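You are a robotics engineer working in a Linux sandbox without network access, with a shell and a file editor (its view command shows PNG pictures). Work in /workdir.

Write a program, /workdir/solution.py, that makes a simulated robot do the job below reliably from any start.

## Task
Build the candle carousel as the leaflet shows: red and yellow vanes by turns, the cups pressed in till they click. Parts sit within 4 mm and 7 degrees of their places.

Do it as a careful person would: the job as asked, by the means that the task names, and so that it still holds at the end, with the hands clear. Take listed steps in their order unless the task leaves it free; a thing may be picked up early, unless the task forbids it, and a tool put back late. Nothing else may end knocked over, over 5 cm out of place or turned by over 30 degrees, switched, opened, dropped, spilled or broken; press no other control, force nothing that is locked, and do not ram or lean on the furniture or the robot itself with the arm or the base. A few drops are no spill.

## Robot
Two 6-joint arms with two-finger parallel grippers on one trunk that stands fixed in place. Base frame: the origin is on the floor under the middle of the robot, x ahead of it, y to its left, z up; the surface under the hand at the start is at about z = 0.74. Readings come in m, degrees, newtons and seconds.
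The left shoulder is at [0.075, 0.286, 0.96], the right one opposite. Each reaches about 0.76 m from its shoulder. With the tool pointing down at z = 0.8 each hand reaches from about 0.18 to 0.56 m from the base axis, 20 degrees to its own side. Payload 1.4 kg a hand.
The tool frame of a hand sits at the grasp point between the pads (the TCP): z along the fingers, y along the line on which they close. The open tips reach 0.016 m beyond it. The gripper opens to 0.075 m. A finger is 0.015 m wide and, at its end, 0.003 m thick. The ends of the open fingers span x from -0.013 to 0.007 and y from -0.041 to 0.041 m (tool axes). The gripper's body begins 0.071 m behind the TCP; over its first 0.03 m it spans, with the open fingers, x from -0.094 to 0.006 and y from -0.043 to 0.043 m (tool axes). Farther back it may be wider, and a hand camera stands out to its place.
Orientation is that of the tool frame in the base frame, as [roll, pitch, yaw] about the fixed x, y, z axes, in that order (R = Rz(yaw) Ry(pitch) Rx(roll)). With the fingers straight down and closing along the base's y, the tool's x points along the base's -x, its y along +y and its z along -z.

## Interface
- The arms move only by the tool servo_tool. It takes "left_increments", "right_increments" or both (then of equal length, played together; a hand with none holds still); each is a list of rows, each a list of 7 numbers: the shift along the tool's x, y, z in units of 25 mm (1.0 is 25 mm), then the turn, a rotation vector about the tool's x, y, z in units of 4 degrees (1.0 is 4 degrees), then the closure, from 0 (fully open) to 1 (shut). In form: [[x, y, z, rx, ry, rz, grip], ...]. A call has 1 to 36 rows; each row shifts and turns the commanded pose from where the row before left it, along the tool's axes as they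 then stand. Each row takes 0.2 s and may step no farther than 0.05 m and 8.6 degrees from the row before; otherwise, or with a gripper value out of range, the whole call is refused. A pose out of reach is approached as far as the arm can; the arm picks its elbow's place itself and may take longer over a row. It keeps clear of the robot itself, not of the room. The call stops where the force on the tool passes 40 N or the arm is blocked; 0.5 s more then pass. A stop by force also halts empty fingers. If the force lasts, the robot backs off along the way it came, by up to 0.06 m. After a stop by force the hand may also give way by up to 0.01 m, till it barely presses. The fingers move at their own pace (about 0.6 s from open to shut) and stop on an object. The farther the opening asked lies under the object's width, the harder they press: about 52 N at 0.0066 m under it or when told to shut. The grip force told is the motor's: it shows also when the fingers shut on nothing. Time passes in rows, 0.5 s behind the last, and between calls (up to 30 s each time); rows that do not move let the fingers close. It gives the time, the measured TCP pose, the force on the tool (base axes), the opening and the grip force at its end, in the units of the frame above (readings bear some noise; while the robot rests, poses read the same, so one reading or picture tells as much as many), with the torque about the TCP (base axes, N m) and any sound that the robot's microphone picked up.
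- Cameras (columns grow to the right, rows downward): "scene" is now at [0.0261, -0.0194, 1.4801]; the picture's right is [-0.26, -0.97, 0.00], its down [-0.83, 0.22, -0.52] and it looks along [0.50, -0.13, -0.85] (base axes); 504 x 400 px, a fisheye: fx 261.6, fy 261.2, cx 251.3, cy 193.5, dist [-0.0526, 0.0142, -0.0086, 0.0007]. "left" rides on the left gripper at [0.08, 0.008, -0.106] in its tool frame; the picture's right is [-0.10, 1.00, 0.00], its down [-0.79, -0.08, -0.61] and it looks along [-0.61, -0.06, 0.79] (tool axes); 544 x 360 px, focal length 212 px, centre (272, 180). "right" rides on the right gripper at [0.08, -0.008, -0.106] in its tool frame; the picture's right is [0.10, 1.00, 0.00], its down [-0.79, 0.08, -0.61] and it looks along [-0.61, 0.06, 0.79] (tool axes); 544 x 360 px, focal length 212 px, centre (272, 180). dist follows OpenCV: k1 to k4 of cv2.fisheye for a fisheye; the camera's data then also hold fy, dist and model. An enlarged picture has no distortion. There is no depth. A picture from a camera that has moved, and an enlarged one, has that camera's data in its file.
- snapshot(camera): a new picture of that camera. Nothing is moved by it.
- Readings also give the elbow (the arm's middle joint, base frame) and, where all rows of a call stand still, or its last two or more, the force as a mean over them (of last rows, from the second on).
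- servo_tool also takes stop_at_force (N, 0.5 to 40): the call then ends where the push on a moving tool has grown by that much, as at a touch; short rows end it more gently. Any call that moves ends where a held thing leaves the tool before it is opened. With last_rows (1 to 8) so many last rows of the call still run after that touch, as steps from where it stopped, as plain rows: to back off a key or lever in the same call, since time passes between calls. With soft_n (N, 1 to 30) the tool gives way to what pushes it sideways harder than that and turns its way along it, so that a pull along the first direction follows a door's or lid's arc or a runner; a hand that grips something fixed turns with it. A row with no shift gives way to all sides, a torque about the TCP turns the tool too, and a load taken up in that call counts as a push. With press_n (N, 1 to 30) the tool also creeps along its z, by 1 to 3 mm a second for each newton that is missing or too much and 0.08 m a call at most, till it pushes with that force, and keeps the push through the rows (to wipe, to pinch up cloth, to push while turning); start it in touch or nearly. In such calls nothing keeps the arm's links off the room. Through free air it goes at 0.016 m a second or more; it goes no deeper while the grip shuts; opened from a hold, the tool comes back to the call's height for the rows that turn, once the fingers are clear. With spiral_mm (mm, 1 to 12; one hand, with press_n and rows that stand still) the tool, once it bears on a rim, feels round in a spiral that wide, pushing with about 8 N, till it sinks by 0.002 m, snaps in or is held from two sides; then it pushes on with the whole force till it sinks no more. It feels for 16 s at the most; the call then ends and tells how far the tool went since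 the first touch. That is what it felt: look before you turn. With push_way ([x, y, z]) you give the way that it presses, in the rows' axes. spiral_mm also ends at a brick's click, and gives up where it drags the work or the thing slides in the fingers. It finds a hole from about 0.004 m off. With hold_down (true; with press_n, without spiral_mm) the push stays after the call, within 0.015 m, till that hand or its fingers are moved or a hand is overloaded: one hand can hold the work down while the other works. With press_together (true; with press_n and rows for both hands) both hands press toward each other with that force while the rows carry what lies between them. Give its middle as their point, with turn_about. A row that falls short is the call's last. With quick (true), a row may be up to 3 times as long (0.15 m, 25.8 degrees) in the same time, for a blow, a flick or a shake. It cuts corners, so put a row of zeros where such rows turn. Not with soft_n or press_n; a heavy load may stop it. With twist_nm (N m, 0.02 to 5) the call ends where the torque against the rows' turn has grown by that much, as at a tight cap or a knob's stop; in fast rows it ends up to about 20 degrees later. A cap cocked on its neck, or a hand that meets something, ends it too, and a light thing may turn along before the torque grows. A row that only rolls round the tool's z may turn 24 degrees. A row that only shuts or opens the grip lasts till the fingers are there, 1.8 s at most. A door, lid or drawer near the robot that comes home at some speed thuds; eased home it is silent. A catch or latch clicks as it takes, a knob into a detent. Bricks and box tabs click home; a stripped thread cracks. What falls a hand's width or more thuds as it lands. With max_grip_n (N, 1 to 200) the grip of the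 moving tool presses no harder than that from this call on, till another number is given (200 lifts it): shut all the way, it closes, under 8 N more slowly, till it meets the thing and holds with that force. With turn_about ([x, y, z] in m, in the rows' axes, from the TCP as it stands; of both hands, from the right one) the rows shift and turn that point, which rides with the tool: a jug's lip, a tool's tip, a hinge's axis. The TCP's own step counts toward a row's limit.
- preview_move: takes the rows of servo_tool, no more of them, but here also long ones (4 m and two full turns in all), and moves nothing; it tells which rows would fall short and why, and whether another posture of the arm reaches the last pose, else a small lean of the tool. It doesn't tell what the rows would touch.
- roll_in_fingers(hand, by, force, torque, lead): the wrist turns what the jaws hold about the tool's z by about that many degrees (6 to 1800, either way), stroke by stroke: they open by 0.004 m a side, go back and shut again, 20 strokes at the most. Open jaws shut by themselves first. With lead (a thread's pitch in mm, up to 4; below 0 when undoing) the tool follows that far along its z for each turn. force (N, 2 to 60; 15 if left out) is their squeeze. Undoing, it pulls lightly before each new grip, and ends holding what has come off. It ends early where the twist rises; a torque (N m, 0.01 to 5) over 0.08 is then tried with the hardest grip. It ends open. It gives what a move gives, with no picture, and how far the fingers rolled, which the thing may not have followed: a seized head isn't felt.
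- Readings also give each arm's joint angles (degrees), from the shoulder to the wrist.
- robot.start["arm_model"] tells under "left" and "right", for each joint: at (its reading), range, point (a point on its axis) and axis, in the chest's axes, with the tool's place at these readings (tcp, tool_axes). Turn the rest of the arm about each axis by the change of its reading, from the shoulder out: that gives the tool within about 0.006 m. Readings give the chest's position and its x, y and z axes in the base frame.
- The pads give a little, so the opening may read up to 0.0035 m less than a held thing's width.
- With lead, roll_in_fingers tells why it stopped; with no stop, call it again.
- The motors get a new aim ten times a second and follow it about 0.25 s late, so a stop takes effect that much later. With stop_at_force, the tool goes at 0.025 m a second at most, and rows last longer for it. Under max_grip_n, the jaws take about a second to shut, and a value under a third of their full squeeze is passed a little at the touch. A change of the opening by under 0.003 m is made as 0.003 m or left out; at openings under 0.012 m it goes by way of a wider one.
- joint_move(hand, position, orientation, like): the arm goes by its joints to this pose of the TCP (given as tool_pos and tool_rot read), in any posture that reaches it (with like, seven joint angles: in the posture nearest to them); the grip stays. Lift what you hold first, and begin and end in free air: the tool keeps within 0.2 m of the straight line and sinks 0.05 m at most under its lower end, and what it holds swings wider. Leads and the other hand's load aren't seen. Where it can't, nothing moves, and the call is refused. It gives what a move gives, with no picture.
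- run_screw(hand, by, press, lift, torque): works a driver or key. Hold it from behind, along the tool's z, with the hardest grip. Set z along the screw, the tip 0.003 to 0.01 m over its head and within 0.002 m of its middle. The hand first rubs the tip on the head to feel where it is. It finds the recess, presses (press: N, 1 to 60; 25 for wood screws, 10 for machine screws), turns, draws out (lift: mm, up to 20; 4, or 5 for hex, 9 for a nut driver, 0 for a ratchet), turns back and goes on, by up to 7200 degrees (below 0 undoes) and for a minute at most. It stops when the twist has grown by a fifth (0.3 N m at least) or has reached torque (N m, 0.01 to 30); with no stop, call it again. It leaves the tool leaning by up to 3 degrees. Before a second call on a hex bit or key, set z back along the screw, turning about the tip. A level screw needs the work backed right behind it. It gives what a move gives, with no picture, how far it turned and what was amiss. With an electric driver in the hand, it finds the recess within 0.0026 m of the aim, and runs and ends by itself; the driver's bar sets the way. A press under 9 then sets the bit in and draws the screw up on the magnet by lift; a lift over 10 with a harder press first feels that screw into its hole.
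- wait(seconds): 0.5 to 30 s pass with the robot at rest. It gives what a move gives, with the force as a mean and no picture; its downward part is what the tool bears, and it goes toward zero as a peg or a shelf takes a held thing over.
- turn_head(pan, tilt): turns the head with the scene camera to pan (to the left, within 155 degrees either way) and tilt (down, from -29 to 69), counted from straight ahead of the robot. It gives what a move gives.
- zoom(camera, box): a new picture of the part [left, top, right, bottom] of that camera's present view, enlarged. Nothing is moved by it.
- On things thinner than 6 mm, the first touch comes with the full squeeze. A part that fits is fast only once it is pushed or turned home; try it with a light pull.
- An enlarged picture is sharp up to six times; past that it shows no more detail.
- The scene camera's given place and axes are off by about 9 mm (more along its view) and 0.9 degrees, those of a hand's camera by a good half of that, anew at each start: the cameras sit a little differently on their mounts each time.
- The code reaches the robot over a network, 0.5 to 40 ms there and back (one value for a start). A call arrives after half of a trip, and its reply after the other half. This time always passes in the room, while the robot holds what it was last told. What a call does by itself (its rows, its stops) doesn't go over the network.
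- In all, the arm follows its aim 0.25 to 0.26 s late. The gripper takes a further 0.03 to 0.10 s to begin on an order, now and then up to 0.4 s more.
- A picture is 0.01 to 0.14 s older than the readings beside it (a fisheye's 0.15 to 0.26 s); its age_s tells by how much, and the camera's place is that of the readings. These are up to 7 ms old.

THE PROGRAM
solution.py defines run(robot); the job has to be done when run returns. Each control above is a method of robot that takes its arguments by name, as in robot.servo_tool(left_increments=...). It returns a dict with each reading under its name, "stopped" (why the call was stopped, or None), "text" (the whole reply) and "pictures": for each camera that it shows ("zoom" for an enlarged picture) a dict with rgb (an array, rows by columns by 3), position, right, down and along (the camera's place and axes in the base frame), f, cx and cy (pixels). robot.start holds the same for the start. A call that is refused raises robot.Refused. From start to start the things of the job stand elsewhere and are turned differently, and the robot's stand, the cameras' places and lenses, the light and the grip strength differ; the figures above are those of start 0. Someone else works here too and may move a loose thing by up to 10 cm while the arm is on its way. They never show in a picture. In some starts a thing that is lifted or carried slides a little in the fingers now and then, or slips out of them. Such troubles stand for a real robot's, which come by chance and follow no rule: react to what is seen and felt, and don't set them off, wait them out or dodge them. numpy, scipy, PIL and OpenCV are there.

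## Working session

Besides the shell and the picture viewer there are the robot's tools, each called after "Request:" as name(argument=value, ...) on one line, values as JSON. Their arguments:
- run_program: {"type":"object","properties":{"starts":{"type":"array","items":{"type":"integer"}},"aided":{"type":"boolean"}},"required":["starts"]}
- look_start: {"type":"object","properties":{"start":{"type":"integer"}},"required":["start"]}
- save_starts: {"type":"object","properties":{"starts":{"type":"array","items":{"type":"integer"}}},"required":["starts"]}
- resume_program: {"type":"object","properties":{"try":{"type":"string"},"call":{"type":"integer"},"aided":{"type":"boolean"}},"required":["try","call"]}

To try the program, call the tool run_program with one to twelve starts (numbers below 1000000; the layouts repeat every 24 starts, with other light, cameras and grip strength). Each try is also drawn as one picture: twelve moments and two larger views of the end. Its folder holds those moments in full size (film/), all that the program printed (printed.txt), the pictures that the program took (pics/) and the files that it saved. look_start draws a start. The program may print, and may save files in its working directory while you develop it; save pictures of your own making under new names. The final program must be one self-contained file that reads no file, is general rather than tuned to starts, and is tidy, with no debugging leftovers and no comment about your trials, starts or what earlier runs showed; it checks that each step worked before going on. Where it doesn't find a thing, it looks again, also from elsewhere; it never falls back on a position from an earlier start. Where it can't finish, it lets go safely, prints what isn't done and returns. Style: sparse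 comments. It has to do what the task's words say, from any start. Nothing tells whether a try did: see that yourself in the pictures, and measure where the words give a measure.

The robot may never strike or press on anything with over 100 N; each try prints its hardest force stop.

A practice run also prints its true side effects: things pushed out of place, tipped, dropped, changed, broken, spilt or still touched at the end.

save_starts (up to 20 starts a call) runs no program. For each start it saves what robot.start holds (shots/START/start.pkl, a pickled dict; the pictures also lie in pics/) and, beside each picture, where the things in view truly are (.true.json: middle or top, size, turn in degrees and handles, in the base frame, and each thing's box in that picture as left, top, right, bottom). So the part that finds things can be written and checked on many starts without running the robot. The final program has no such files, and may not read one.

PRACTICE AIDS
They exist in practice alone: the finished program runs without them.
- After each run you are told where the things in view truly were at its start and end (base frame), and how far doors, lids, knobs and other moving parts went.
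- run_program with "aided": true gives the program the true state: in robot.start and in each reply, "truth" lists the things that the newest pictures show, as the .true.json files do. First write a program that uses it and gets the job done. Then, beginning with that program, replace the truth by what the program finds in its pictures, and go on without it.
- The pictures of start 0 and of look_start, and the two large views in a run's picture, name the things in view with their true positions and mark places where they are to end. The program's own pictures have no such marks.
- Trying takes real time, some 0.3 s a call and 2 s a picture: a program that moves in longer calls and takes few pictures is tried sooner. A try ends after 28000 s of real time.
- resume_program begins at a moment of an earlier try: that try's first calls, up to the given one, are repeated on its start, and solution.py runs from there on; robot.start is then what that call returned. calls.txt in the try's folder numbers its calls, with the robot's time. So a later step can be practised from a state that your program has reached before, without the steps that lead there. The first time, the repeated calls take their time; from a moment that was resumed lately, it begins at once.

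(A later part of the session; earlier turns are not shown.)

```bash
cd /workdir; cat src/c_fit.py src/d_arm.py src/e_world.py
```

```text
# ---------------------------------------------------------------- fitting shapes to pictures

class Picture:
    """A picture without distortion; an enlarged one is turned against its camera, whose given pose is `whole`."""

    def __init__(self, data, gains=(1, 1, 1), whole=None):
        self.rgb = cv2.GaussianBlur(np.asarray(data["rgb"], np.float32), (0, 0), 0.8) * np.float32(gains)
        self.f, self.centre = data["f"], np.array([data["cx"], data["cy"]]) - 0.5
        self.size = np.array(self.rgb.shape[1::-1])
        self.told = camera_pose(data)
        self.turned = np.eye(4) if whole is None else frame(R=whole[:3, :3].T @ self.told[:3, :3])

    def project(self, P):
        return P[..., :2] / np.maximum(P[..., 2:], 1e-3) * self.f + self.centre

    def ray(self, u):
        u = (np.asarray(u, float) - self.centre) / self.f
        return unit(np.concatenate([u, np.ones(u.shape[:-1] + (1,))], -1))

    def holds(self, u, margin=3):
        return ((u > margin) & (u < self.size - 1 - margin)).all(-1)

    def sample(self, u, image=None):
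        u = np.float32(u)
        return cv2.remap(self.rgb if image is None else image, u[..., 0], u[..., 1], cv2.INTER_LINEAR,
                         borderMode=cv2.BORDER_REPLICATE)


def lens_of(data):
    return {**data, "rgb": None, "size": np.array(data["rgb"].shape[1::-1], float)}


def camera_pose(data):
    axes = np.array([data["right"], data["down"], data["along"]], float).T
    return frame(data["position"], Rotation.from_matrix(axes).as_matrix())


class Guess:
    """A pose being estimated, with what was known of it before; without that it is fixed."""

    def __init__(self, pose, known=None, favour=0.0, holder=None):
        self.pose, self.prior, self.known = pose.copy(), pose.copy(), known
        self.favour, self.holder = favour, holder
        self.covariance = np.zeros((6, 6))


class Sight:
    """One shape, at `seat` on the body, in one picture; `screens` are the things that may hide it."""

    def __init__(self, picture, camera, shape, body, screens=(), count=220, seat=np.eye(4)):
        self.picture, self.camera, self.shape, self.body = picture, camera, shape, body
        self.screens, self.count, self.seat = screens, count, seat
        self.points = np.zeros((0, 3))
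        self.score = self.gain = 0.0

    def lens(self):
        return self.camera.pose @ self.picture.turned

    def relative(self):
        return inv(self.lens()) @ self.body.pose @ self.seat

    def trace(self):
        """Spreads points over the edges that the camera should see."""
        pic, T = self.picture, self.relative()
        eye = inv(T)[:3, 3]
        ends, outward, solid, edge = [], [], [], []
        for i, s in enumerate(self.shape.drawn):
            keep, out = s.seen_edges(eye)
            ends.append(s.vertices[s.edges[keep]])
            outward.append(out)
            solid.append(np.full(len(keep), i))
            edge.append(keep)
        ends, outward, solid, edge = (np.concatenate(x) for x in (ends, outward, solid, edge))
        seen = apply(T, ends)
        u = pic.project(seen)
        step = u[:, 1] - u[:, 0]
        usable = (seen[..., 2] > 0.02).all(1) & (u.max(1) > 0).all(1) & (u.min(1) < pic.size).all(1)
        length = np.linalg.norm(step, axis=1) * usable
        weight = length * np.array([3.0 if s.paint == "hole" else 1.0 for s in self.shape.drawn])[solid]
        total = np.cumsum(weight)
        self.spacing = max(2.0, total[-1] / self.count)
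        at = np.arange(self.spacing / 2, total[-1], self.spacing)
        k = np.searchsorted(total, at)
        t = (1 - (total[k] - at) / weight[k])[:, None]
        P = ends[k, 0] * (1 - t) + ends[k, 1] * t
        keep = pic.holds(pic.project(apply(T, P)))
        keep[keep] = ~self.shape.blocks(eye, P[keep])
        self.unscreened = int(keep.sum())
        world = apply(self.body.pose @ self.seat, P)
        for screen in self.screens:
            if keep.any():
                back = inv(screen.pose)
                keep[keep] = ~screen.shape.blocks(apply(back, self.camera.pose[:3, 3]), apply(back, world[keep]),
                                                  2 * MM, -0.4 * MM)
        k, self.points, self.along = k[keep], P[keep], t[keep]
        self.solid, self.edge = solid[k], edge[k]
        self.rough = np.array([s.rough for s in self.shape.drawn])[self.solid]
        normal = unit(step[k][:, ::-1] * [1, -1])
        self.pixels = pic.project(apply(T, self.points))
        side = ((pic.project(apply(T, self.points + 1e-4 * outward[k])) - self.pixels) * normal).sum(1)
        self.normal = normal * np.where(side < 0, -1, 1)[:, None]
        self.rim = np.abs(outward[k]).sum(1) > 0

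    def strength(self, reach):
        """How much each place along each point's normal looks like that point's edge."""
        steps = np.arange(-reach - 3, reach + 4)
        line = self.pixels[:, None] + self.normal[:, None] * steps[:, None]
        aside = 1.5 * self.normal[:, None, ::-1] * [1, -1]
        colour = (self.picture.sample(line - aside) + self.picture.sample(line) + self.picture.sample(line + aside)) / 3
        slope = (colour[:, 4:-2] - colour[:, 2:-4]) / 2
        grey = slope.mean(-1)
        size = np.sqrt(grey ** 2 + 2 * ((slope - grey[..., None]) ** 2).sum(-1))
        inner, outer = colour[:, :-6], colour[:, 6:]
        contrast = size / (1.5 + 0.012 * (inner + outer).mean(-1))
        trust = np.ones_like(size)
        for i in np.unique(self.solid):
            m = self.solid == i
            trust[m] = plausible(self.shape.drawn[i].paint, inner[m], outer[m], self.rim[m, None])
        return size, trust * contrast ** 2 / (1 + contrast ** 2)

    def match(self, reach):
        self.trace()
        if not len(self.points):
            return
        size, quality = self.strength(reach)
        a, b, c = size[:, :-2], size[:, 1:-1], size[:, 2:]
        quality = quality[:, 1:-1] * ((b >= a) & (b > c)) * (0.6 + 0.4 * b / (size.max(1, keepdims=True) + 1e-6))
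        offset = np.arange(1 - reach, reach) + 0.5 * (a - c) / np.minimum(a - 2 * b + c, -1e-6)
        best = np.argsort(-quality, axis=1)[:, :4]
        self.quality = np.take_along_axis(quality, best, 1)
        self.offset = np.take_along_axis(offset, best, 1) * (self.quality > 0)

    def pull(self, sigma):
        """Residuals in pixels, their weights, and how they change with a nudge of the body or the camera."""
        X = apply(self.relative(), self.points)
        miss = self.offset - ((self.picture.project(X) - self.pixels) * self.normal).sum(1)[:, None]
        scale = self.picture.f / X[:, 2]
        rough = ((self.rough + 0.1 * MM) * scale)[:, None]
        like = self.quality * np.exp(-0.5 * miss ** 2 / (sigma ** 2 + rough ** 2))
        total = like.sum(1) + 1e-9
        self.support = (self.quality * np.exp(-0.5 * miss ** 2 / (1.4 ** 2 + rough ** 2))).max(1)
        self.score = float(self.support.mean())
        self.gain = (self.score + self.body.favour - 0.35) * len(X) * self.spacing
        grad = np.c_[self.normal, -(self.normal * X[:, :2]).sum(1) / X[:, 2]] * scale[:, None]
        grad = grad @ self.lens()[:3, :3].T
        lever = apply(self.seat, self.points) @ self.body.pose[:3, :3].T
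        sight = X @ self.lens()[:3, :3].T
        noise = 0.6 ** 2 + (self.rough * scale) ** 2 + (0.25 * sigma) ** 2
        weight = total / (total + 0.15) / noise * min(1.0, 50 / len(X), self.spacing / 8)
        return (like * miss).sum(1) / total, weight, np.c_[grad, cross(lever, grad)], -np.c_[grad, cross(sight, grad)]


def adjust(sights, reaches=(12, 6, 4)):
    """Moves the free poses until the shapes' edges lie on the pictures' edges."""
    free = list({id(g): g for s in sights for g in (s.camera, s.body) if g.known is not None}.values())
    slot = {id(g): slice(6 * i, 6 * i + 6) for i, g in enumerate(free)}
    for reach in reaches:
        for s in sights:
            s.match(reach)
            s.score = s.gain = 0.0
        for sigma in np.maximum(1.0, reach * np.array([0.5, 0.35, 0.25, 0.2])):
            H, b = np.zeros((6 * len(free),) * 2), np.zeros(6 * len(free))
            for g in free:
                H[slot[id(g)], slot[id(g)]] += g.known
                b[slot[id(g)]] += g.known @ gap(g.prior, g.pose)
            for s in sights:
                if len(s.points):
                    residual, weight, by_body, by_camera = s.pull(sigma)
                    J = np.zeros((len(residual), len(b)))
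                    for g, part in ((s.body, by_body), (s.camera, by_camera)):
                        if g.known is not None:
                            J[:, slot[id(g)]] += part
                    H += J.T @ (J * weight[:, None])
                    b += J.T @ (residual * weight)
            covariance = np.linalg.inv(H)
            step = covariance @ b
            for g in free:
                g.pose = nudge(g.pose, step[slot[id(g)]])
                g.covariance = covariance[slot[id(g)], slot[id(g)]]


def slide(sight, reach):
    """The shift in pixels that best lays the shape's edges on the picture, by trying all up to `reach`."""
    sight.trace()
    if len(sight.points) < 10:
        return np.zeros(2)
    pic = sight.picture
    shrink = max(1, int(np.ceil(reach / 16)))
    small = cv2.GaussianBlur(pic.rgb, (0, 0), 0.7 * shrink)
    ticks = np.arange(-reach, reach + 1, shrink)
    shifts = np.stack(np.meshgrid(ticks, ticks), -1).reshape(-1, 2)
    m = slice(None, None, max(1, len(sight.points) // 100))
    at = sight.pixels[m, None] + shifts
    out = sight.normal[m, None] * (1 + shrink)
    inner, outer = pic.sample(at - out, small), pic.sample(at + out, small)
    contrast = np.linalg.norm(inner - outer, axis=-1) / (12 + 0.12 * (inner + outer).mean(-1))
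    quality = contrast ** 2 / (1 + contrast ** 2)
    solid, rim = sight.solid[m], sight.rim[m]
    for i in np.unique(solid):
        k = solid == i
        quality[k] *= plausible(sight.shape.drawn[i].paint, inner[k], outer[k], rim[k, None])
    total = np.where(pic.holds(at), quality, 0.2).mean(0) * (1 - 0.05 * (shifts ** 2).sum(1) / reach ** 2)
    return shifts[np.argmax(total)].astype(float)


def snap_to(sight, reach, mover, level=False):
    """Moves the body or the camera by the best shift, across the line of sight or on the level."""
    du = slide(sight, reach)
    if len(sight.points):
        depth = apply(sight.relative(), sight.points)[:, 2].mean()
        d = sight.lens()[:3, :2] @ du * depth / sight.picture.f
        ray = unit(apply(sight.body.pose @ sight.seat, sight.points.mean(0)) - sight.camera.pose[:3, 3])
        if level and ray[2] < -0.45:
            d = d - ray * d[2] / ray[2]
        mover.pose = shift(*(d if mover is sight.body else -d)) @ mover.pose


# ---------------------------------------------------------------- the arms

def turns(axis, degrees):
    a = np.radians(degrees)
    i, j = (axis + 1) % 3, (axis + 2) % 3
    T = np.tile(np.eye(4), np.shape(a) + (1, 1))
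    T[..., i, i] = T[..., j, j] = np.cos(a)
    T[..., j, i], T[..., i, j] = np.sin(a), -np.sin(a)
    return T


class Linkage:
    """The arm as its motors read it. Joints: swivel, shoulder, elbow, wrist pitch, wrist side, roll."""
    AXES = (2, 1, 1, 1, 0, 2)
    SQUARE = np.array([0, 0, 90, 90, 90, 0.0])

    def __init__(self, model, chest):
        used = [i for i, a in enumerate(model["axis"]) if np.any(a)]
        at, limits, point, axis = (np.array(model[k], float)[used] for k in ("at", "range", "point", "axis"))
        moved, points, signs = np.eye(4), [], []
        for i in range(6):
            points.append(apply(moved, point[i]))
            signs.append(np.sign((moved[:3, :3] @ axis[i])[self.AXES[i]]))
            moved = moved @ frame(point[i]) @ turn(axis[i], self.SQUARE[i] - at[i]) @ frame(-point[i])
        wrist = np.array([points[5][0], points[0][1], points[4][2]])
        points[0][2] = points[1][2]
        self.root = chest @ frame(points[0])
        self.links = [(b - a) * [1, 0, 1] for a, b in zip(points[:4], points[1:4] + [wrist])]
        self.tool = frame((apply(moved, model["tcp"]) - wrist) * [1, 0, 1], np.diag([-1.0, 1, -1]))
        self.limits = np.sort((limits - self.SQUARE[:, None]) * np.array(signs)[:, None], axis=1)

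    def chain(self, q, root):
        T, frames = root, []
        for i, axis in enumerate(self.AXES):
            if 0 < i < 5:
                T = T @ frame(self.links[i - 1])
            T = T @ turns(axis, q[..., i])
            frames.append(T)
        return frames

    def pose(self, q):
        return self.chain(q, self.root)[-1] @ self.tool

    def solve(self, W):
        """Joint angles for wrist frames given in the root's axes; NaN beyond reach."""
        swivel = np.degrees(np.arctan2(W[..., 1, 3], W[..., 0, 3]))
        W = turns(2, -swivel) @ W
        side = -np.arcsin(np.clip(W[..., 1, 2], -1, 1))
        pitch = np.arctan2(W[..., 0, 2], W[..., 2, 2])
        roll = np.arctan2(W[..., 1, 0], W[..., 1, 1])
        shoulder, upper, fore, drop = (v[2] + 1j * v[0] for v in self.links)
        aim = W[..., 2, 3] + 1j * W[..., 0, 3] - drop * np.exp(1j * pitch) - shoulder
        cos = (np.abs(aim) ** 2 - abs(upper) ** 2 - abs(fore) ** 2) / (2 * abs(upper) * abs(fore))
        elbow = np.where(np.abs(cos) < 1, np.arccos(np.clip(cos, -1, 1)), np.nan) - np.angle(fore / upper)
        lift = np.angle(aim) - np.angle(upper + fore * np.exp(1j * elbow))
        bend = wrap(np.degrees(pitch - lift - elbow) + 90) - 90
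        return np.stack([swivel, np.degrees(lift), np.degrees(elbow), bend, np.degrees(side), np.degrees(roll)], -1)

    def angles(self, T):
        return self.solve(inv(self.root) @ T @ inv(self.tool))


class ArmModel(Linkage):
    """Where the tool truly is: joint offsets, root and tool offsets and sag, learnt from pictures."""

    def __init__(self, model, chest):
        super().__init__(model, chest)
        self.forget()

    def forget(self):
        self.errors = np.concatenate([np.zeros(18), [0.15, 0.08, 0.15]])
        self.doubt = np.diag(np.concatenate([[1, 1.2, 1, 2, 2, 2.5], [22, 18, 6, 0.5, 0.5, 0.8],
                                             [2, 2, 2, 0.4, 0.4, 0.4], [0.2, 0.2, 0.2]]) ** 2)

    def offsets(self, errors):
        scale = np.array([MM] * 3 + [np.pi / 180] * 3)
        return nudge(self.root, errors[6:12] * scale), self.tool @ nudge(np.eye(4), errors[12:18] * scale)

    def slack(self, q, errors):
        upper, fore, hand = np.moveaxis(np.radians(np.cumsum(q[..., 1:4], -1)), -1, 0)
        load = np.stack([1.2 * np.sin(upper) + 0.9 * np.cos(fore), 0.9 * np.cos(fore), -1.5 * np.sin(hand)], -1)
        out = np.zeros(np.shape(q)) + errors[:6]
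        out[..., 1:4] += load * errors[18:]
        return out

    def frames(self, q, errors=None):
        errors = self.errors if errors is None else errors
        root, tool = self.offsets(errors)
        frames = self.chain(q + self.slack(q, errors), root)
        return frames + [frames[-1] @ tool]

    def true_pose(self, q):
        return self.frames(q)[-1]

    def joints_for(self, T):
        root, tool = self.offsets(self.errors)
        q = self.solve(inv(root) @ T @ inv(tool))
        return q - self.slack(q, self.errors)

    def room(self, q):
        """Degrees left before the nearest joint limit; -inf beyond reach."""
        return np.nan_to_num(np.minimum(q - self.limits[:, 0], self.limits[:, 1] - q).min(-1), nan=-np.inf)

    def jacobian(self, q, point):
        frames = self.frames(q)
        axes = np.stack([T[..., :3, a] for T, a in zip(frames, self.AXES)], -2)
        levers = point[..., None, :] - np.stack([T[..., :3, 3] for T in frames[:6]], -2)
        return np.swapaxes(np.concatenate([cross(axes, levers), axes], -1), -1, -2)

    def linearised(self, q, mount):
        seen = self.true_pose(q) @ mount
        H = np.array([gap(self.frames(q, self.errors + 0.01 * e)[-1] @ mount, seen) for e in np.eye(21)]).T / 0.01
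        J = self.jacobian(q, seen[:3, 3]) * np.radians([0.14, 0.04, 0.04, 0.05, 0.06, 0.06])
        return seen, H, J @ J.T + np.linalg.inv(spread(0.4, 0.06))

    def expect(self, q, mount):
        seen, H, play = self.linearised(q, mount)
        return Guess(seen, np.linalg.inv(H @ self.doubt @ H.T + play))

    def learn(self, q, mount, camera):
        """Takes in a camera pose that was fitted starting from `expect`."""
        seen, H, play = self.linearised(q, mount)
        gain = self.doubt @ H.T @ np.linalg.inv(H @ self.doubt @ H.T + play)
        self.errors = self.errors + gain @ gap(camera.pose, seen)
        self.doubt = self.doubt - gain @ (H @ self.doubt @ H.T + play - camera.covariance) @ gain.T


def tool_reading(reply, hand):
    return frame(reply[hand + "_tool_pos"], Rotation.from_euler("xyz", reply[hand + "_tool_rot"], degrees=True).as_matrix())


# ---------------------------------------------------------------- keeping clear

def ball_row(a, b, radius, count):
    return [(*p, radius) for p in np.linspace(a, b, count)]


def finger_balls():
    z, front, back, thick = np.array(FINGER_ROOT + FINGER).T
    balls = []
    for at, count in ((15, 4), (10, 4), (4, 5), (-3, 5), (-11, 6), (-20, 5), (-30, 4), (-42, 4), (-58, 4)):
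        r = np.interp(at, z, thick) / 2
        balls += ball_row((np.interp(at, z, front) - r, r, at), (np.interp(at, z, back) + r, r, at), r, count)
    return np.array(balls) * MM


FINGER_BALLS = finger_balls()
PALM_BALLS = MM * np.array(
    [(x, y, -80, 15) for x in (-6, -31, -56, -81) for y in (-32, -11, 11, 32)] + [(-80, 0, -102, 18)]
    + ball_row((-44, 0, -105), (-44, 0, -140), 32, 2) + ball_row((-5, 0, -120), (68, 0, -119), 8, 7))
LINK_BALLS = {1: MM * np.array(ball_row((0, 0, 90), (0, 0, 264), 48, 4)),
              2: MM * np.array(ball_row((55, 0, 55), (245, 0, 60), 42, 5)),
              3: MM * np.array(ball_row((10, 0, -35), (5, 0, -70), 40, 2)),
              4: MM * np.array(ball_row((0, 0, 0), (60, 0, 0), 38, 3))}
FAR = 0.04


def hand_balls(opening, hand):
    lens = MM * np.array([90, 8 if hand == "left" else -8, -118, 17])
    balls = np.vstack([FINGER_BALLS, FINGER_BALLS * [1, -1, 1, 1], PALM_BALLS, lens])
    moving = np.repeat([0.5, -0.5, 0], [len(FINGER_BALLS), len(FINGER_BALLS), len(PALM_BALLS) + 1])
    return balls[:, :3] + np.multiply.outer(np.multiply.outer(opening, moving), [0, 1, 0]), balls[:, 3]


def carry(T, P):
    """Points P in each of the frames T."""
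    return P @ np.swapaxes(T[..., :3, :3], -1, -2) + T[..., None, :3, 3]


def clearance(centres, radii, things):
    """For each set of balls, the least distance to the table and the things, up to FAR."""
    least = np.minimum((centres[..., 2] - radii).min(-1) - TABLE_Z, FAR)
    lo, hi = centres.min((0, 1)) - radii.max() - FAR, centres.max((0, 1)) + radii.max() + FAR
    for thing in things:
        a, b = thing.bounds()
        if (a < hi).all() and (b > lo).all():
            reach = radii + FAR
            near = np.ones(centres.shape[:2], bool)
            for k in range(3):
                near &= (centres[..., k] > a[k] - reach) & (centres[..., k] < b[k] + reach)
            i, j = np.nonzero(near)
            np.minimum.at(least, i, thing.shape.distance(apply(inv(thing.pose), centres[i, j])) - radii[j] - thing.margin)
    return least


def body_distance(P):
    """How far the points are from the robot's plate, the arms' columns and the head's pole."""
    x, y, z = P[..., 0], np.abs(P[..., 1]), P[..., 2]
    plate = np.hypot(np.maximum(x - 0.168, 0), np.maximum(z - 0.865, 0))
    column = np.hypot(x - 0.03, y - 0.3) - np.where(z < 1.04, 0.092, 0.06)
    return np.minimum(np.minimum(plate, column), np.hypot(x, y) - 0.07)


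class Balls:
    def __init__(self, centres, radii):
        self.centres, self.radii = centres, radii

    def blocks(self, eye, P, *_):
        length = np.linalg.norm(P - eye, axis=1, keepdims=True)
        to = self.centres - eye
        along = (P - eye) / length @ to.T
        return (((to ** 2).sum(1) - along ** 2 < self.radii ** 2) & (along > 0.08) & (along < length)).any(1)


class Thing:
    """`state` is "loose", "held", "set" (in its place) or "scenery"; `margin` is kept clear besides."""

    def __init__(self, name, shape, pose, state="loose", margin=0.0):
        self.name, self.shape, self.pose, self.state, self.margin = name, shape, pose, state, margin
        self.kind, self.holder = KINDS.get(name), None
        self.parent = self.socket = self.seat = self.look = None

    def middle(self):
        return apply(self.pose, self.shape.centre)

    def bounds(self):
        half = np.abs(self.pose[:3, :3]) @ self.shape.half + self.margin
        return self.middle() - half, self.middle() + half


class Socket:
    """A place for a part: its foot comes to lie at `seat` on the parent, `depth` below where the two first meet."""

    def __init__(self, parent, seat, depth):
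        self.parent, self.seat, self.depth = parent, seat, depth

    def pose(self):
        return self.parent.pose @ self.seat

    def rim(self):
        """Points on the part and the parent around where they meet."""
        return apply(self.pose(), np.vstack([box_around([0, 0, self.depth + z], [0.005, 0.005, 0.001]) for z in (0.003, 0.01)]))

    def misfit(self, thing):
        """How far the thing is beside and above its seat in mm, and how far it is turned from it in degrees."""
        T = inv(self.pose()) @ thing.pose
        turned = np.degrees(np.linalg.norm(log_rot(T[:3, :3]))) if thing.kind.family == "vane" else angle(T[:3, 2], UP)
        return np.hypot(*T[:2, 3]) / MM, T[2, 3] / MM, turned

    def resting(self, thing):
        """The thing's pose on the parent once it is let go; a vane droops a little."""
        if thing.kind.family == "vane":
            return self.seat @ shift(z=0.7 * MM) @ turn("y", 2.2)
        return self.seat @ turn("z", heading((inv(self.pose()) @ thing.pose)[:, 0]))

    def receive(self, thing):
        thing.state, thing.parent, thing.socket, thing.holder = "set", self.parent, self, None
        thing.seat = self.resting(thing)
        thing.pose = self.parent.pose @ thing.seat


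SOCKETS = {"turntable": ("base", [shift(z=26 * MM)], 72), "pumpkin": ("turntable", around(41, 0.8, 3), 11.2),
           "cup": ("base", around(96.1, 9.3, 3), 10.7), "candle": ("cup", [shift(z=18.6 * MM)], 16),
           "hub": ("turntable", [shift(z=175.2 * MM)], 16), "vane": ("hub", around(20.6, 2.4, 6), 14.2)}


def free_sockets(cell, kind):
    """The empty places for that kind; red and yellow vanes go by turns."""
    parent_name, seats, depth = SOCKETS[kind.family]
    sockets = []
    for parent in cell.named(parent_name):
        here = [t for t in cell.children(parent) if t.kind.family == kind.family]
        slots = [int(np.argmin([np.abs(t.socket.seat - s).max() for s in seats])) for t in here]
        for i, seat in enumerate(seats):
            by_turns = kind.family != "vane" or all((i - k) % 2 == (t.kind is not kind) for k, t in zip(slots, here))
            if parent.state in ("set", "scenery") and i not in slots and by_turns:
                sockets.append(Socket(parent, seat, depth * MM))
    return sockets


def route(start, goal, nodes, clear_between, lengths):
    """The shortest way over some of the nodes; steps are tried only when they lie on it."""
    nodes = np.vstack([start, goal, nodes])
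    cost = lengths(nodes[:, None] - nodes) + 0.03
    tried = set()
    for _ in range(400):
        before = dijkstra(cost, indices=1, return_predecessors=True)[1]
        way = [0]
        while way[-1] > 1 or len(way) == 1:
            way.append(before[way[-1]])
        if way[-1] != 1:
            return None
        for a, b in zip(way, way[1:]):
            if (a, b) not in tried:
                if not clear_between(nodes[a], nodes[b]):
                    cost[a, b] = cost[b, a] = 0
                    break
                tried.add((a, b))
        else:
            return nodes[way]
    return None
```

```bash
cd /workdir; cat src/f_motion.py src/g_cell.py
```

```text
# ---------------------------------------------------------------- moving an arm

class Trouble(Exception):
    """A step didn't work; the message says which."""


def between(A, B, t):
    return nudge(A, gap(B, A) * t)


def leaning(yaw, lean, roll=0.0):
    """The tool pointing down, leant toward `yaw` with its camera beneath, then rolled about the fingers."""
    return turn("z", yaw) @ turn("y", -lean) @ frame(R=np.diag([-1.0, 1, -1])) @ turn("z", roll)


class Arm:
    SWEEP = np.radians([0.55, 0.55, 0.45, 0.28, 0.2, 0.13])
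    SWIVEL_PLAY = 0.14
    FRICTION = np.array([0.34, 0.75, 0.5, 0.45, 0.4, 0.25])
    STIFFNESS = np.radians([80, 80, 80, 10, 10, 10])

    def __init__(self, cell, hand):
        self.cell, self.hand, self.side = cell, hand, 1 if hand == "left" else -1
        start = cell.reply
        self.model = ArmModel(start["arm_model"][hand], frame(start["chest position"], np.array(start["chest axes"]).T))
        self.model.limits[0] = sorted(self.side * np.array([-80, 100]))
        self.model.limits[2, 0] = -68
        self.aim = self.reading = tool_reading(start, hand)
        self.q = self.model.angles(self.reading)
        self.rest = np.array([62.0 * self.side, -12, 0, -20, 0, 0])
        self.opening = self.asked = FULL_OPENING
        self.view = lens_of(start["pictures"][hand])
        self.mount = self.told_mount = inv(self.reading) @ camera_pose(self.view)
        self.gains = np.ones(3)
        self.load = self.hold = self.width = None
        self.sag, self.aim_lost, self.failures = np.zeros(6), False, []

    def read(self, reply):
        self.reading = tool_reading(reply, self.hand)
        self.opening, self.squeeze = reply[self.hand + "_opening"], reply[self.hand + "_grip_force"]
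        self.force = np.array(reply[self.hand + "_contact_force"])
        q = self.model.angles(self.reading)
        if np.isfinite(q).all():
            q[0] = np.clip(self.q[0], q[0] - self.SWIVEL_PLAY, q[0] + self.SWIVEL_PLAY)
            self.q = q
        if self.load:
            self.load.pose = self.pose() @ self.hold

    def pose(self):
        return self.model.true_pose(self.q)

    def camera(self):
        return self.pose() @ self.mount

    def balls(self, q, opening, load=None, flare=0.0):
        """Centres and radii of the balls that fill the arm, and those of a load given as (shape, hold).
        `flare` makes room for the hand to lean by so many radians about the TCP."""
        frames, (hand, radii) = self.model.frames(q), hand_balls(opening, self.hand)
        radii = radii + flare * np.maximum(-hand.reshape(-1, len(radii), 3)[0, :, 2], 0)
        sets = [(frames[i], b[:, :3], b[:, 3]) for i, b in LINK_BALLS.items()] + [(frames[-1], hand, radii)]
        if load:
            skin = apply(load[1], load[0].skin(max(0.006, load[0].radius / 8)))
            sets.append((frames[-1], skin, np.zeros(len(skin))))
        return np.concatenate([carry(T, P) for T, P, _ in sets], -2), np.concatenate([r for _, _, r in sets])

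    def holding(self):
        """Whether the fingers are as far apart as the load is wide; their pads give a little."""
        return self.opening > max(self.width - 0.007, 0.5 * self.width)

    def carried(self):
        return (self.load.shape, self.hold) if self.load else None

    def clearance(self, q, opening, load=None, skip=(), mate=True, flare=0.0):
        centres, radii = self.balls(np.atleast_2d(q), opening, load, flare)
        things = [t for t in self.cell.things if t is not self.load and t not in skip]
        least = clearance(centres, radii, things)
        own = len(LINK_BALLS[1]) + 3
        body = (body_distance(centres[:, own:] - self.model.errors[6:9] * MM) - radii[own:]).min(1)
        least = np.minimum(least, np.where(body < 0, body, FAR))
        if mate:
            other = self.cell.other(self)
            least = np.minimum(least, ball_gaps(centres, radii, *other.balls(other.q, other.opening)) - 0.01)
        return least

    def sweep(self, step):
        return np.linalg.norm(step * self.SWEEP, axis=-1)

    def rows(self, poses, pace):
        rows = []
        for T in poses:
            start, step = self.aim, gap(T, self.aim)
            n = int(max(np.linalg.norm(step[:3]) / pace, np.linalg.norm(step[3:]) / 0.145)) + 1
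            for i in range(n):
                before, self.aim = self.aim, T if i == n - 1 else between(start, T, (i + 1) / n)
                step = inv(before) @ self.aim
                rows.append([*(step[:3, 3] / 0.025), *(np.degrees(log_rot(step[:3, :3])) / 4), 1 - self.asked / FULL_OPENING])
        return np.array(rows).tolist()

    def play(self, joints, pace=0.048, **options):
        """Commands these joint angles in turn; tells why the arm stopped short, if it did."""
        poses = self.model.pose(np.clip(joints, *self.model.limits.T)) if len(joints) else [self.aim]
        rows = self.rows(poses, pace)
        for i in range(0, len(rows), 36):
            reply = self.cell.call("servo_tool", **{self.hand + "_increments": rows[i:i + 36]}, **options)
            if reply["stopped"] or "out of reach" in reply["text"]:
                self.aim, self.aim_lost = self.reading, True
                return reply["stopped"] or "out of reach"
        return None

    def follow(self, legs, force=None):
        """Takes the joints along each leg; the command leads them by their sag and, the way they go, by their friction.
        In touch, `force` is what the load's foot is to push with besides."""
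        senses = [np.clip((leg[-1] - leg[0]) / 0.2, -1, 1) for leg in legs]
        sag = self.sag if force is None else self.sag + self.give(force)
        joints = [leg[1:] + sag + 0.8 * self.FRICTION * sense for leg, sense in zip(legs, senses)]
        taken_up = sag + 0.6 * self.FRICTION * senses[0]
        if (np.abs(taken_up - self.lead()) > self.FRICTION).any():
            joints.insert(0, [self.q + taken_up])
        why = self.play(np.vstack(joints))
        lead, moved = self.lead(), self.q - legs[-1][0]
        if not why and force is None and self.push() < 3.5:
            self.sag += 0.25 * (np.abs(moved) > 0.2) * (lead - 0.8 * self.FRICTION * np.sign(moved) - self.sag)
            self.sag = np.clip(self.sag, lead - self.FRICTION, lead + self.FRICTION)
        return why

    def give(self, force, q=None, point=None):
        """By how many degrees the joints give when a point, unless told the load's foot or the TCP, pushes with that force."""
        if q is None:
            q, point = self.q, (self.load.pose if self.load else self.pose())[:3, 3]
        return force @ self.model.jacobian(q, point)[..., :3, :] / self.STIFFNESS

    def lead(self):
        return np.nan_to_num(self.model.angles(self.aim) - self.q)

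    def push(self):
        return float(np.linalg.norm(self.force))

    def regain_aim(self):
        """After a stop the command is known only roughly; a move by the joints to where the arm is sets it afresh."""
        reply, hand = self.cell.reply, self.hand
        try:
            self.cell.call("joint_move", hand=hand, position=reply[hand + "_tool_pos"], orientation=reply[hand + "_tool_rot"],
                           like=reply[hand + "_joint angles"])
        except self.cell.robot.Refused:
            return
        self.aim, self.sag, self.aim_lost = tool_reading(reply, hand), np.zeros(6), False

    def plan(self, goal, margin, fenced=False):
        """A clear way to the goal, or None; a fenced one keeps low over the middle of the table."""
        opening, load = max(self.opening, self.asked * (not self.load)), self.carried()
        ends = np.array([self.q, goal])
        tools = self.model.true_pose(ends)
        places = tools[:, :3, 3]
        lo = np.minimum(places.min(0) - 0.01, [0.34, -0.48, 0])
        hi = np.maximum(places.max(0) + [0.01, 0.01, 0.06], [0.64, 0.48, 0.92])

        def room(q):
            P = self.model.true_pose(q)[:, :3, 3]
            outside = np.maximum(lo - P, P - hi).max(1) * fenced
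            return np.minimum(self.clearance(q, opening, load), FAR - outside)

        at_ends = room(ends)

        def clear_between(a, b):
            q = np.linspace(a, b, int(self.sweep(b - a) / 0.012) + 2)
            need = (at_ends - 0.002 + 0.12 * self.sweep(q[:, None] - ends)).min(1)
            return bool((room(q) >= np.minimum(need, margin)).all())

        if clear_between(*ends):
            return ends
        exits = self.model.joints_for(np.vstack([T for d in (0.03, 0.07) for T in (tools @ shift(z=-d), shift(z=d) @ tools)]))
        exits = exits[self.model.room(exits) > 2]
        for count in (30, 120):
            t = np.clip(self.cell.random.uniform(-0.4, 1.4, (8 * count, 1)), 0, 1)
            nodes = ends[0] * (1 - t) + ends[1] * t
            nodes += (self.cell.random.normal(size=nodes.shape) * [14, 16, 16, 22, 20, 20] + [0, -14, 0, 0, 0, 0]) \
                * self.cell.random.uniform(0.2, 1.6, t.shape)
            nodes = nodes[self.model.room(nodes) > 4][:3 * count]
            way = route(*ends, np.vstack([exits, nodes[room(nodes) > margin + 0.005][:count]]), clear_between, self.sweep)
            if way is not None:
                return way
        return None

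    def travel(self, goal, margin=0.022):
        """Goes to the joint angles along a way that is clear."""
        if self.aim_lost and self.clearance(self.q, self.opening, self.carried())[0] > 0.008:
            self.regain_aim()
        for least, fenced in [(margin, True)] * bool(self.load) + [(margin, False), (margin / 2, False)]:
            way = self.plan(goal, least, fenced)
            if way is not None:
                break
        else:
            raise Trouble(f"no clear way for the {self.hand} arm")
        legs = []
        for a, b in zip(way, way[1:]):
            T = self.model.pose(np.linspace(a, b, 200))
            shifts = np.linalg.norm(np.diff(T[:, :3, 3], axis=0), axis=1)
            turned = np.linalg.norm(np.diff(T[:, :3, :3], axis=0), axis=(1, 2)) / np.sqrt(2)
            done = np.concatenate([[0], np.cumsum(np.maximum(shifts / 0.042, np.degrees(turned) / 7.6))])
            marks = np.interp(np.linspace(0, done[-1], int(done[-1]) + 2), done, np.linspace(0, 1, 200))
            legs.append(a + np.append(marks, [1.0] * (len(legs) < len(way) - 2))[:, None] * (b - a))
        why = self.follow(legs)
        if why:
            raise Trouble(f"the {self.hand} arm was stopped on its way ({why})")

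    def ease(self):
        """Takes the push off whatever the hand bears on."""
        for _ in range(3):
            if self.push() > 3.5:
                self.play([self.q + self.sag], 0.03)

    def leg(self, T, point, start=None):
        """Joint angles along which a point of the tool goes straight to where it is at the true pose T."""
        now = (self.pose() if start is None else start) @ frame(point)
        left = gap(T @ frame(point), now)
        left[3:] *= np.linalg.norm(left[3:]) > np.radians(0.8)
        n = int(max(np.linalg.norm(left[:3]) / 0.008, np.linalg.norm(left[3:]) / 0.06)) + 3 - (start is not None)
        leg = self.model.joints_for(np.array([nudge(now, left * i / n) for i in range(n + 1)]) @ frame(-point))
        if self.model.room(leg).min() < -1:
            raise Trouble(f"the {self.hand} hand doesn't reach that far")
        return leg + self.q - self.model.joints_for(self.pose())

    def step(self, T, point=np.zeros(3), force=None, limit=8.0):
        why = self.follow([self.leg(T, point)], force)
        if why or self.push() > limit:
            self.ease()
            raise Trouble(f"the {self.hand} hand was stopped ({why or 'it met something'})")

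    def reach(self, T, tolerance, axes=np.eye(3), tries=6, point=np.zeros(3)):
        """Closes in on the true pose T till a point of the tool is within so many mm along the axes."""
        for i in range(tries + 1):
            left = gap(T @ frame(point), self.pose() @ frame(point))
            if (np.abs(left[:3] @ axes) / MM < tolerance).all() and np.linalg.norm(left[3:]) < np.radians(1.2):
                return True
            if i < tries:
                self.step(T, point)
        return False

    def glide(self, T, stride=0.02):
        """Goes straight to the true pose T, setting itself right after each stride."""
        start = self.pose()
        n = int(np.linalg.norm(T[:3, 3] - start[:3, 3]) / stride) + 1
        for i in range(n):
            self.step(between(start, T, (i + 1) / n))

    def retreat(self):
        """Leaves whatever the hand is near, by the clearest of a few short moves."""
        self.ease()
        for _ in range(5):
            now, load = self.pose(), self.carried()
            if self.clearance(self.q, self.opening, load)[0] > 0.012:
                return
            ways = unit([UP, -now[:3, 2], UP - now[:3, 2], UP - 0.3 * now[:3, 2]])
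            q = self.model.joints_for(np.array([[shift(*(way * d)) @ now for way in ways] for d in (0.006, 0.012, 0.024)]))
            able = np.nonzero(self.model.room(q).min(0) > 0)[0]
            if not len(able):
                return
            clear = [self.clearance(q[:, i], self.opening, load).mean() + 0.005 * (i == (load is None)) for i in able]
            self.glide(shift(*(0.024 * ways[able[np.argmax(clear)]])) @ now, 0.013)

    def picture(self, points):
        """An enlarged picture from the hand that holds these points."""
        P, view = apply(inv(self.camera()), points), self.view
        pixels = P[:, :2] / np.maximum(P[:, 2:], 0.02) * view["f"] + [view["cx"], view["cy"]]
        return Picture(self.cell.enlarge(self.hand, view, pixels), self.gains, self.reading @ self.told_mount)

    def screens(self):
        """What this arm hides from a camera."""
        centres, radii = self.balls(self.q, self.opening)
        big = radii > 0.0075
        return [Thing("fingers", fingers(self.opening, True), self.pose()),
                Thing("arm", Balls(centres[big], radii[big]), np.eye(4))]

    def set_opening(self, opening, **options):
        self.asked = float(np.clip(opening, 0, FULL_OPENING))
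        self.play([], **options)


def ball_gaps(centres, radii, others, other_radii):
    near = np.linalg.norm(others - np.clip(others, centres.min((0, 1)), centres.max((0, 1))), axis=1) < other_radii + 0.1
    least = np.full(len(centres), FAR + 0.01)
    if near.any():
        others, other_radii = others[near], other_radii[near]
        i, j = np.nonzero(((centres > others.min(0) - 0.15) & (centres < others.max(0) + 0.15)).all(-1))
        if len(i):
            np.minimum.at(least, i, (cdist(centres[i, j], others) - other_radii).min(1) - radii[j])
    return least


# ---------------------------------------------------------------- the robot and its head

def box_around(centre, half):
    return np.asarray(centre) + np.array(list(itertools.product((-1, 1), repeat=3))) * half


class Head:
    def __init__(self, cell):
        self.cell, self.gains, self.load = cell, np.ones(3), None
        cell.call("turn_head", pan=0, tilt=56)
        self.view = lens_of(cell.robot.snapshot(camera="scene")["pictures"]["scene"])
        self.pose = camera_pose(self.view)

    def camera(self):
        return self.pose

    def picture(self, points):
        """An enlarged picture from the head that holds these points."""
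        P, view = apply(inv(self.pose), points), self.view
        off = np.hypot(P[:, 0], P[:, 1]) + 1e-9
        theta = np.arctan2(off, P[:, 2])
        bent = theta * (1 + sum(k * theta ** (2 * i + 2) for i, k in enumerate(view["dist"])))
        pixels = P[:, :2] * (bent / off)[:, None] * [view["f"], view["fy"]] + [view["cx"], view["cy"]]
        return Picture(self.cell.enlarge("scene", view, pixels), self.gains, camera_pose(view))


class Cell:
    def __init__(self, robot):
        self.robot, self.reply, self.things = robot, robot.start, []
        self.arms = [Arm(self, hand) for hand in HANDS]
        self.head = self.base = None
        self.clicks, self.misses = 0, collections.Counter()
        self.random = np.random.default_rng(0)

    def call(self, control, **arguments):
        self.reply = getattr(self.robot, control)(**arguments)
        self.clicks += any(sound in self.reply["text"].partition("heard")[2] for sound in ("snap", "click"))
        for arm in self.arms:
            arm.read(self.reply)
        return self.reply

    def enlarge(self, camera, view, pixels):
        size = view["size"]
        lo, hi = np.clip(pixels.min(0), 0, size), np.clip(pixels.max(0), 0, size)
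        shape = np.ones(2) if camera == "scene" else size / size[0]
        half = shape * min(max(((hi - lo) / shape).max(), size[0] / 6), (size / shape).min()) / 2
        middle = np.clip((lo + hi) / 2, half, size - half)
        box = np.clip([middle - half, middle + half], 0, size).ravel().tolist()
        return self.robot.zoom(camera=camera, box=box)["pictures"]["zoom"]

    def other(self, arm):
        return self.arms[arm is self.arms[0]]

    def named(self, name, state=None):
        return [t for t in self.things if t.name.endswith(name) and state in (None, t.state)]

    def children(self, parent):
        return [t for t in self.things if t.parent is parent]

    def forget(self, thing):
        for child in self.children(thing):
            self.forget(child)
        self.things = [t for t in self.things if t is not thing]

    def settle(self, moved):
        """Brings holds, seats and all that rides on these things in line with their new poses."""
        for thing in moved:
            for arm in self.arms:
                if arm.load is thing:
                    arm.hold = inv(arm.pose()) @ thing.pose
            if thing.parent:
                thing.seat = inv(thing.parent.pose) @ thing.pose
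            for child in self.children(thing):
                if child not in moved:
                    child.pose = thing.pose @ child.seat
                    self.settle([child])

    @contextlib.contextmanager
    def supposing(self, thing, pose):
        """Has the thing stand elsewhere for a while, in thought."""
        before, thing.pose = thing.pose, pose
        self.settle([thing] if thing.state == "set" else [])
        try:
            yield
        finally:
            thing.pose = before
            self.settle([thing] if thing.state == "set" else [])

    def turned(self, degrees):
        turntable = self.named("turntable", "set")[0]
        return self.supposing(turntable, turntable.pose @ turn("z", degrees))

    def park(self, arm):
        """Takes the arm aside; a load stays low over the table."""
        goal = arm.rest
        if arm.load:
            q = arm.model.joints_for(np.array([shift(x, y * arm.side, z) @ leaning(10 * arm.side, 30) for z in np.arange(0.85, 1.1, 0.04)
                                               for x, y in ((0.4, 0.4), (0.45, 0.34), (0.37, 0.32), (0.48, 0.42))]))
            q = q[arm.model.room(q) > 6]
            q[:, 5] = arm.q[5]
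            goal = q[np.argmax(np.minimum(arm.clearance(q, arm.opening, arm.carried(), mate=False), 0.03))]
        if arm.sweep(goal - arm.q) > 0.03:
            arm.travel(goal)

    def screens(self, eye, point, radius, but=()):
        """The things and arms that may hide something within `radius` of the point."""
        ray, reach = unit(point - eye), np.linalg.norm(point - eye)
        found = []
        for t in self.things + [s for arm in self.arms for s in arm.screens()]:
            if t.name == "arm":
                found.append(t)
            elif t not in but and t.name != "leaflet":
                to = t.middle() - eye
                if np.linalg.norm(to - ray * np.clip(to @ ray, 0, reach)) < radius + t.shape.radius:
                    found.append(t)
        return found
```

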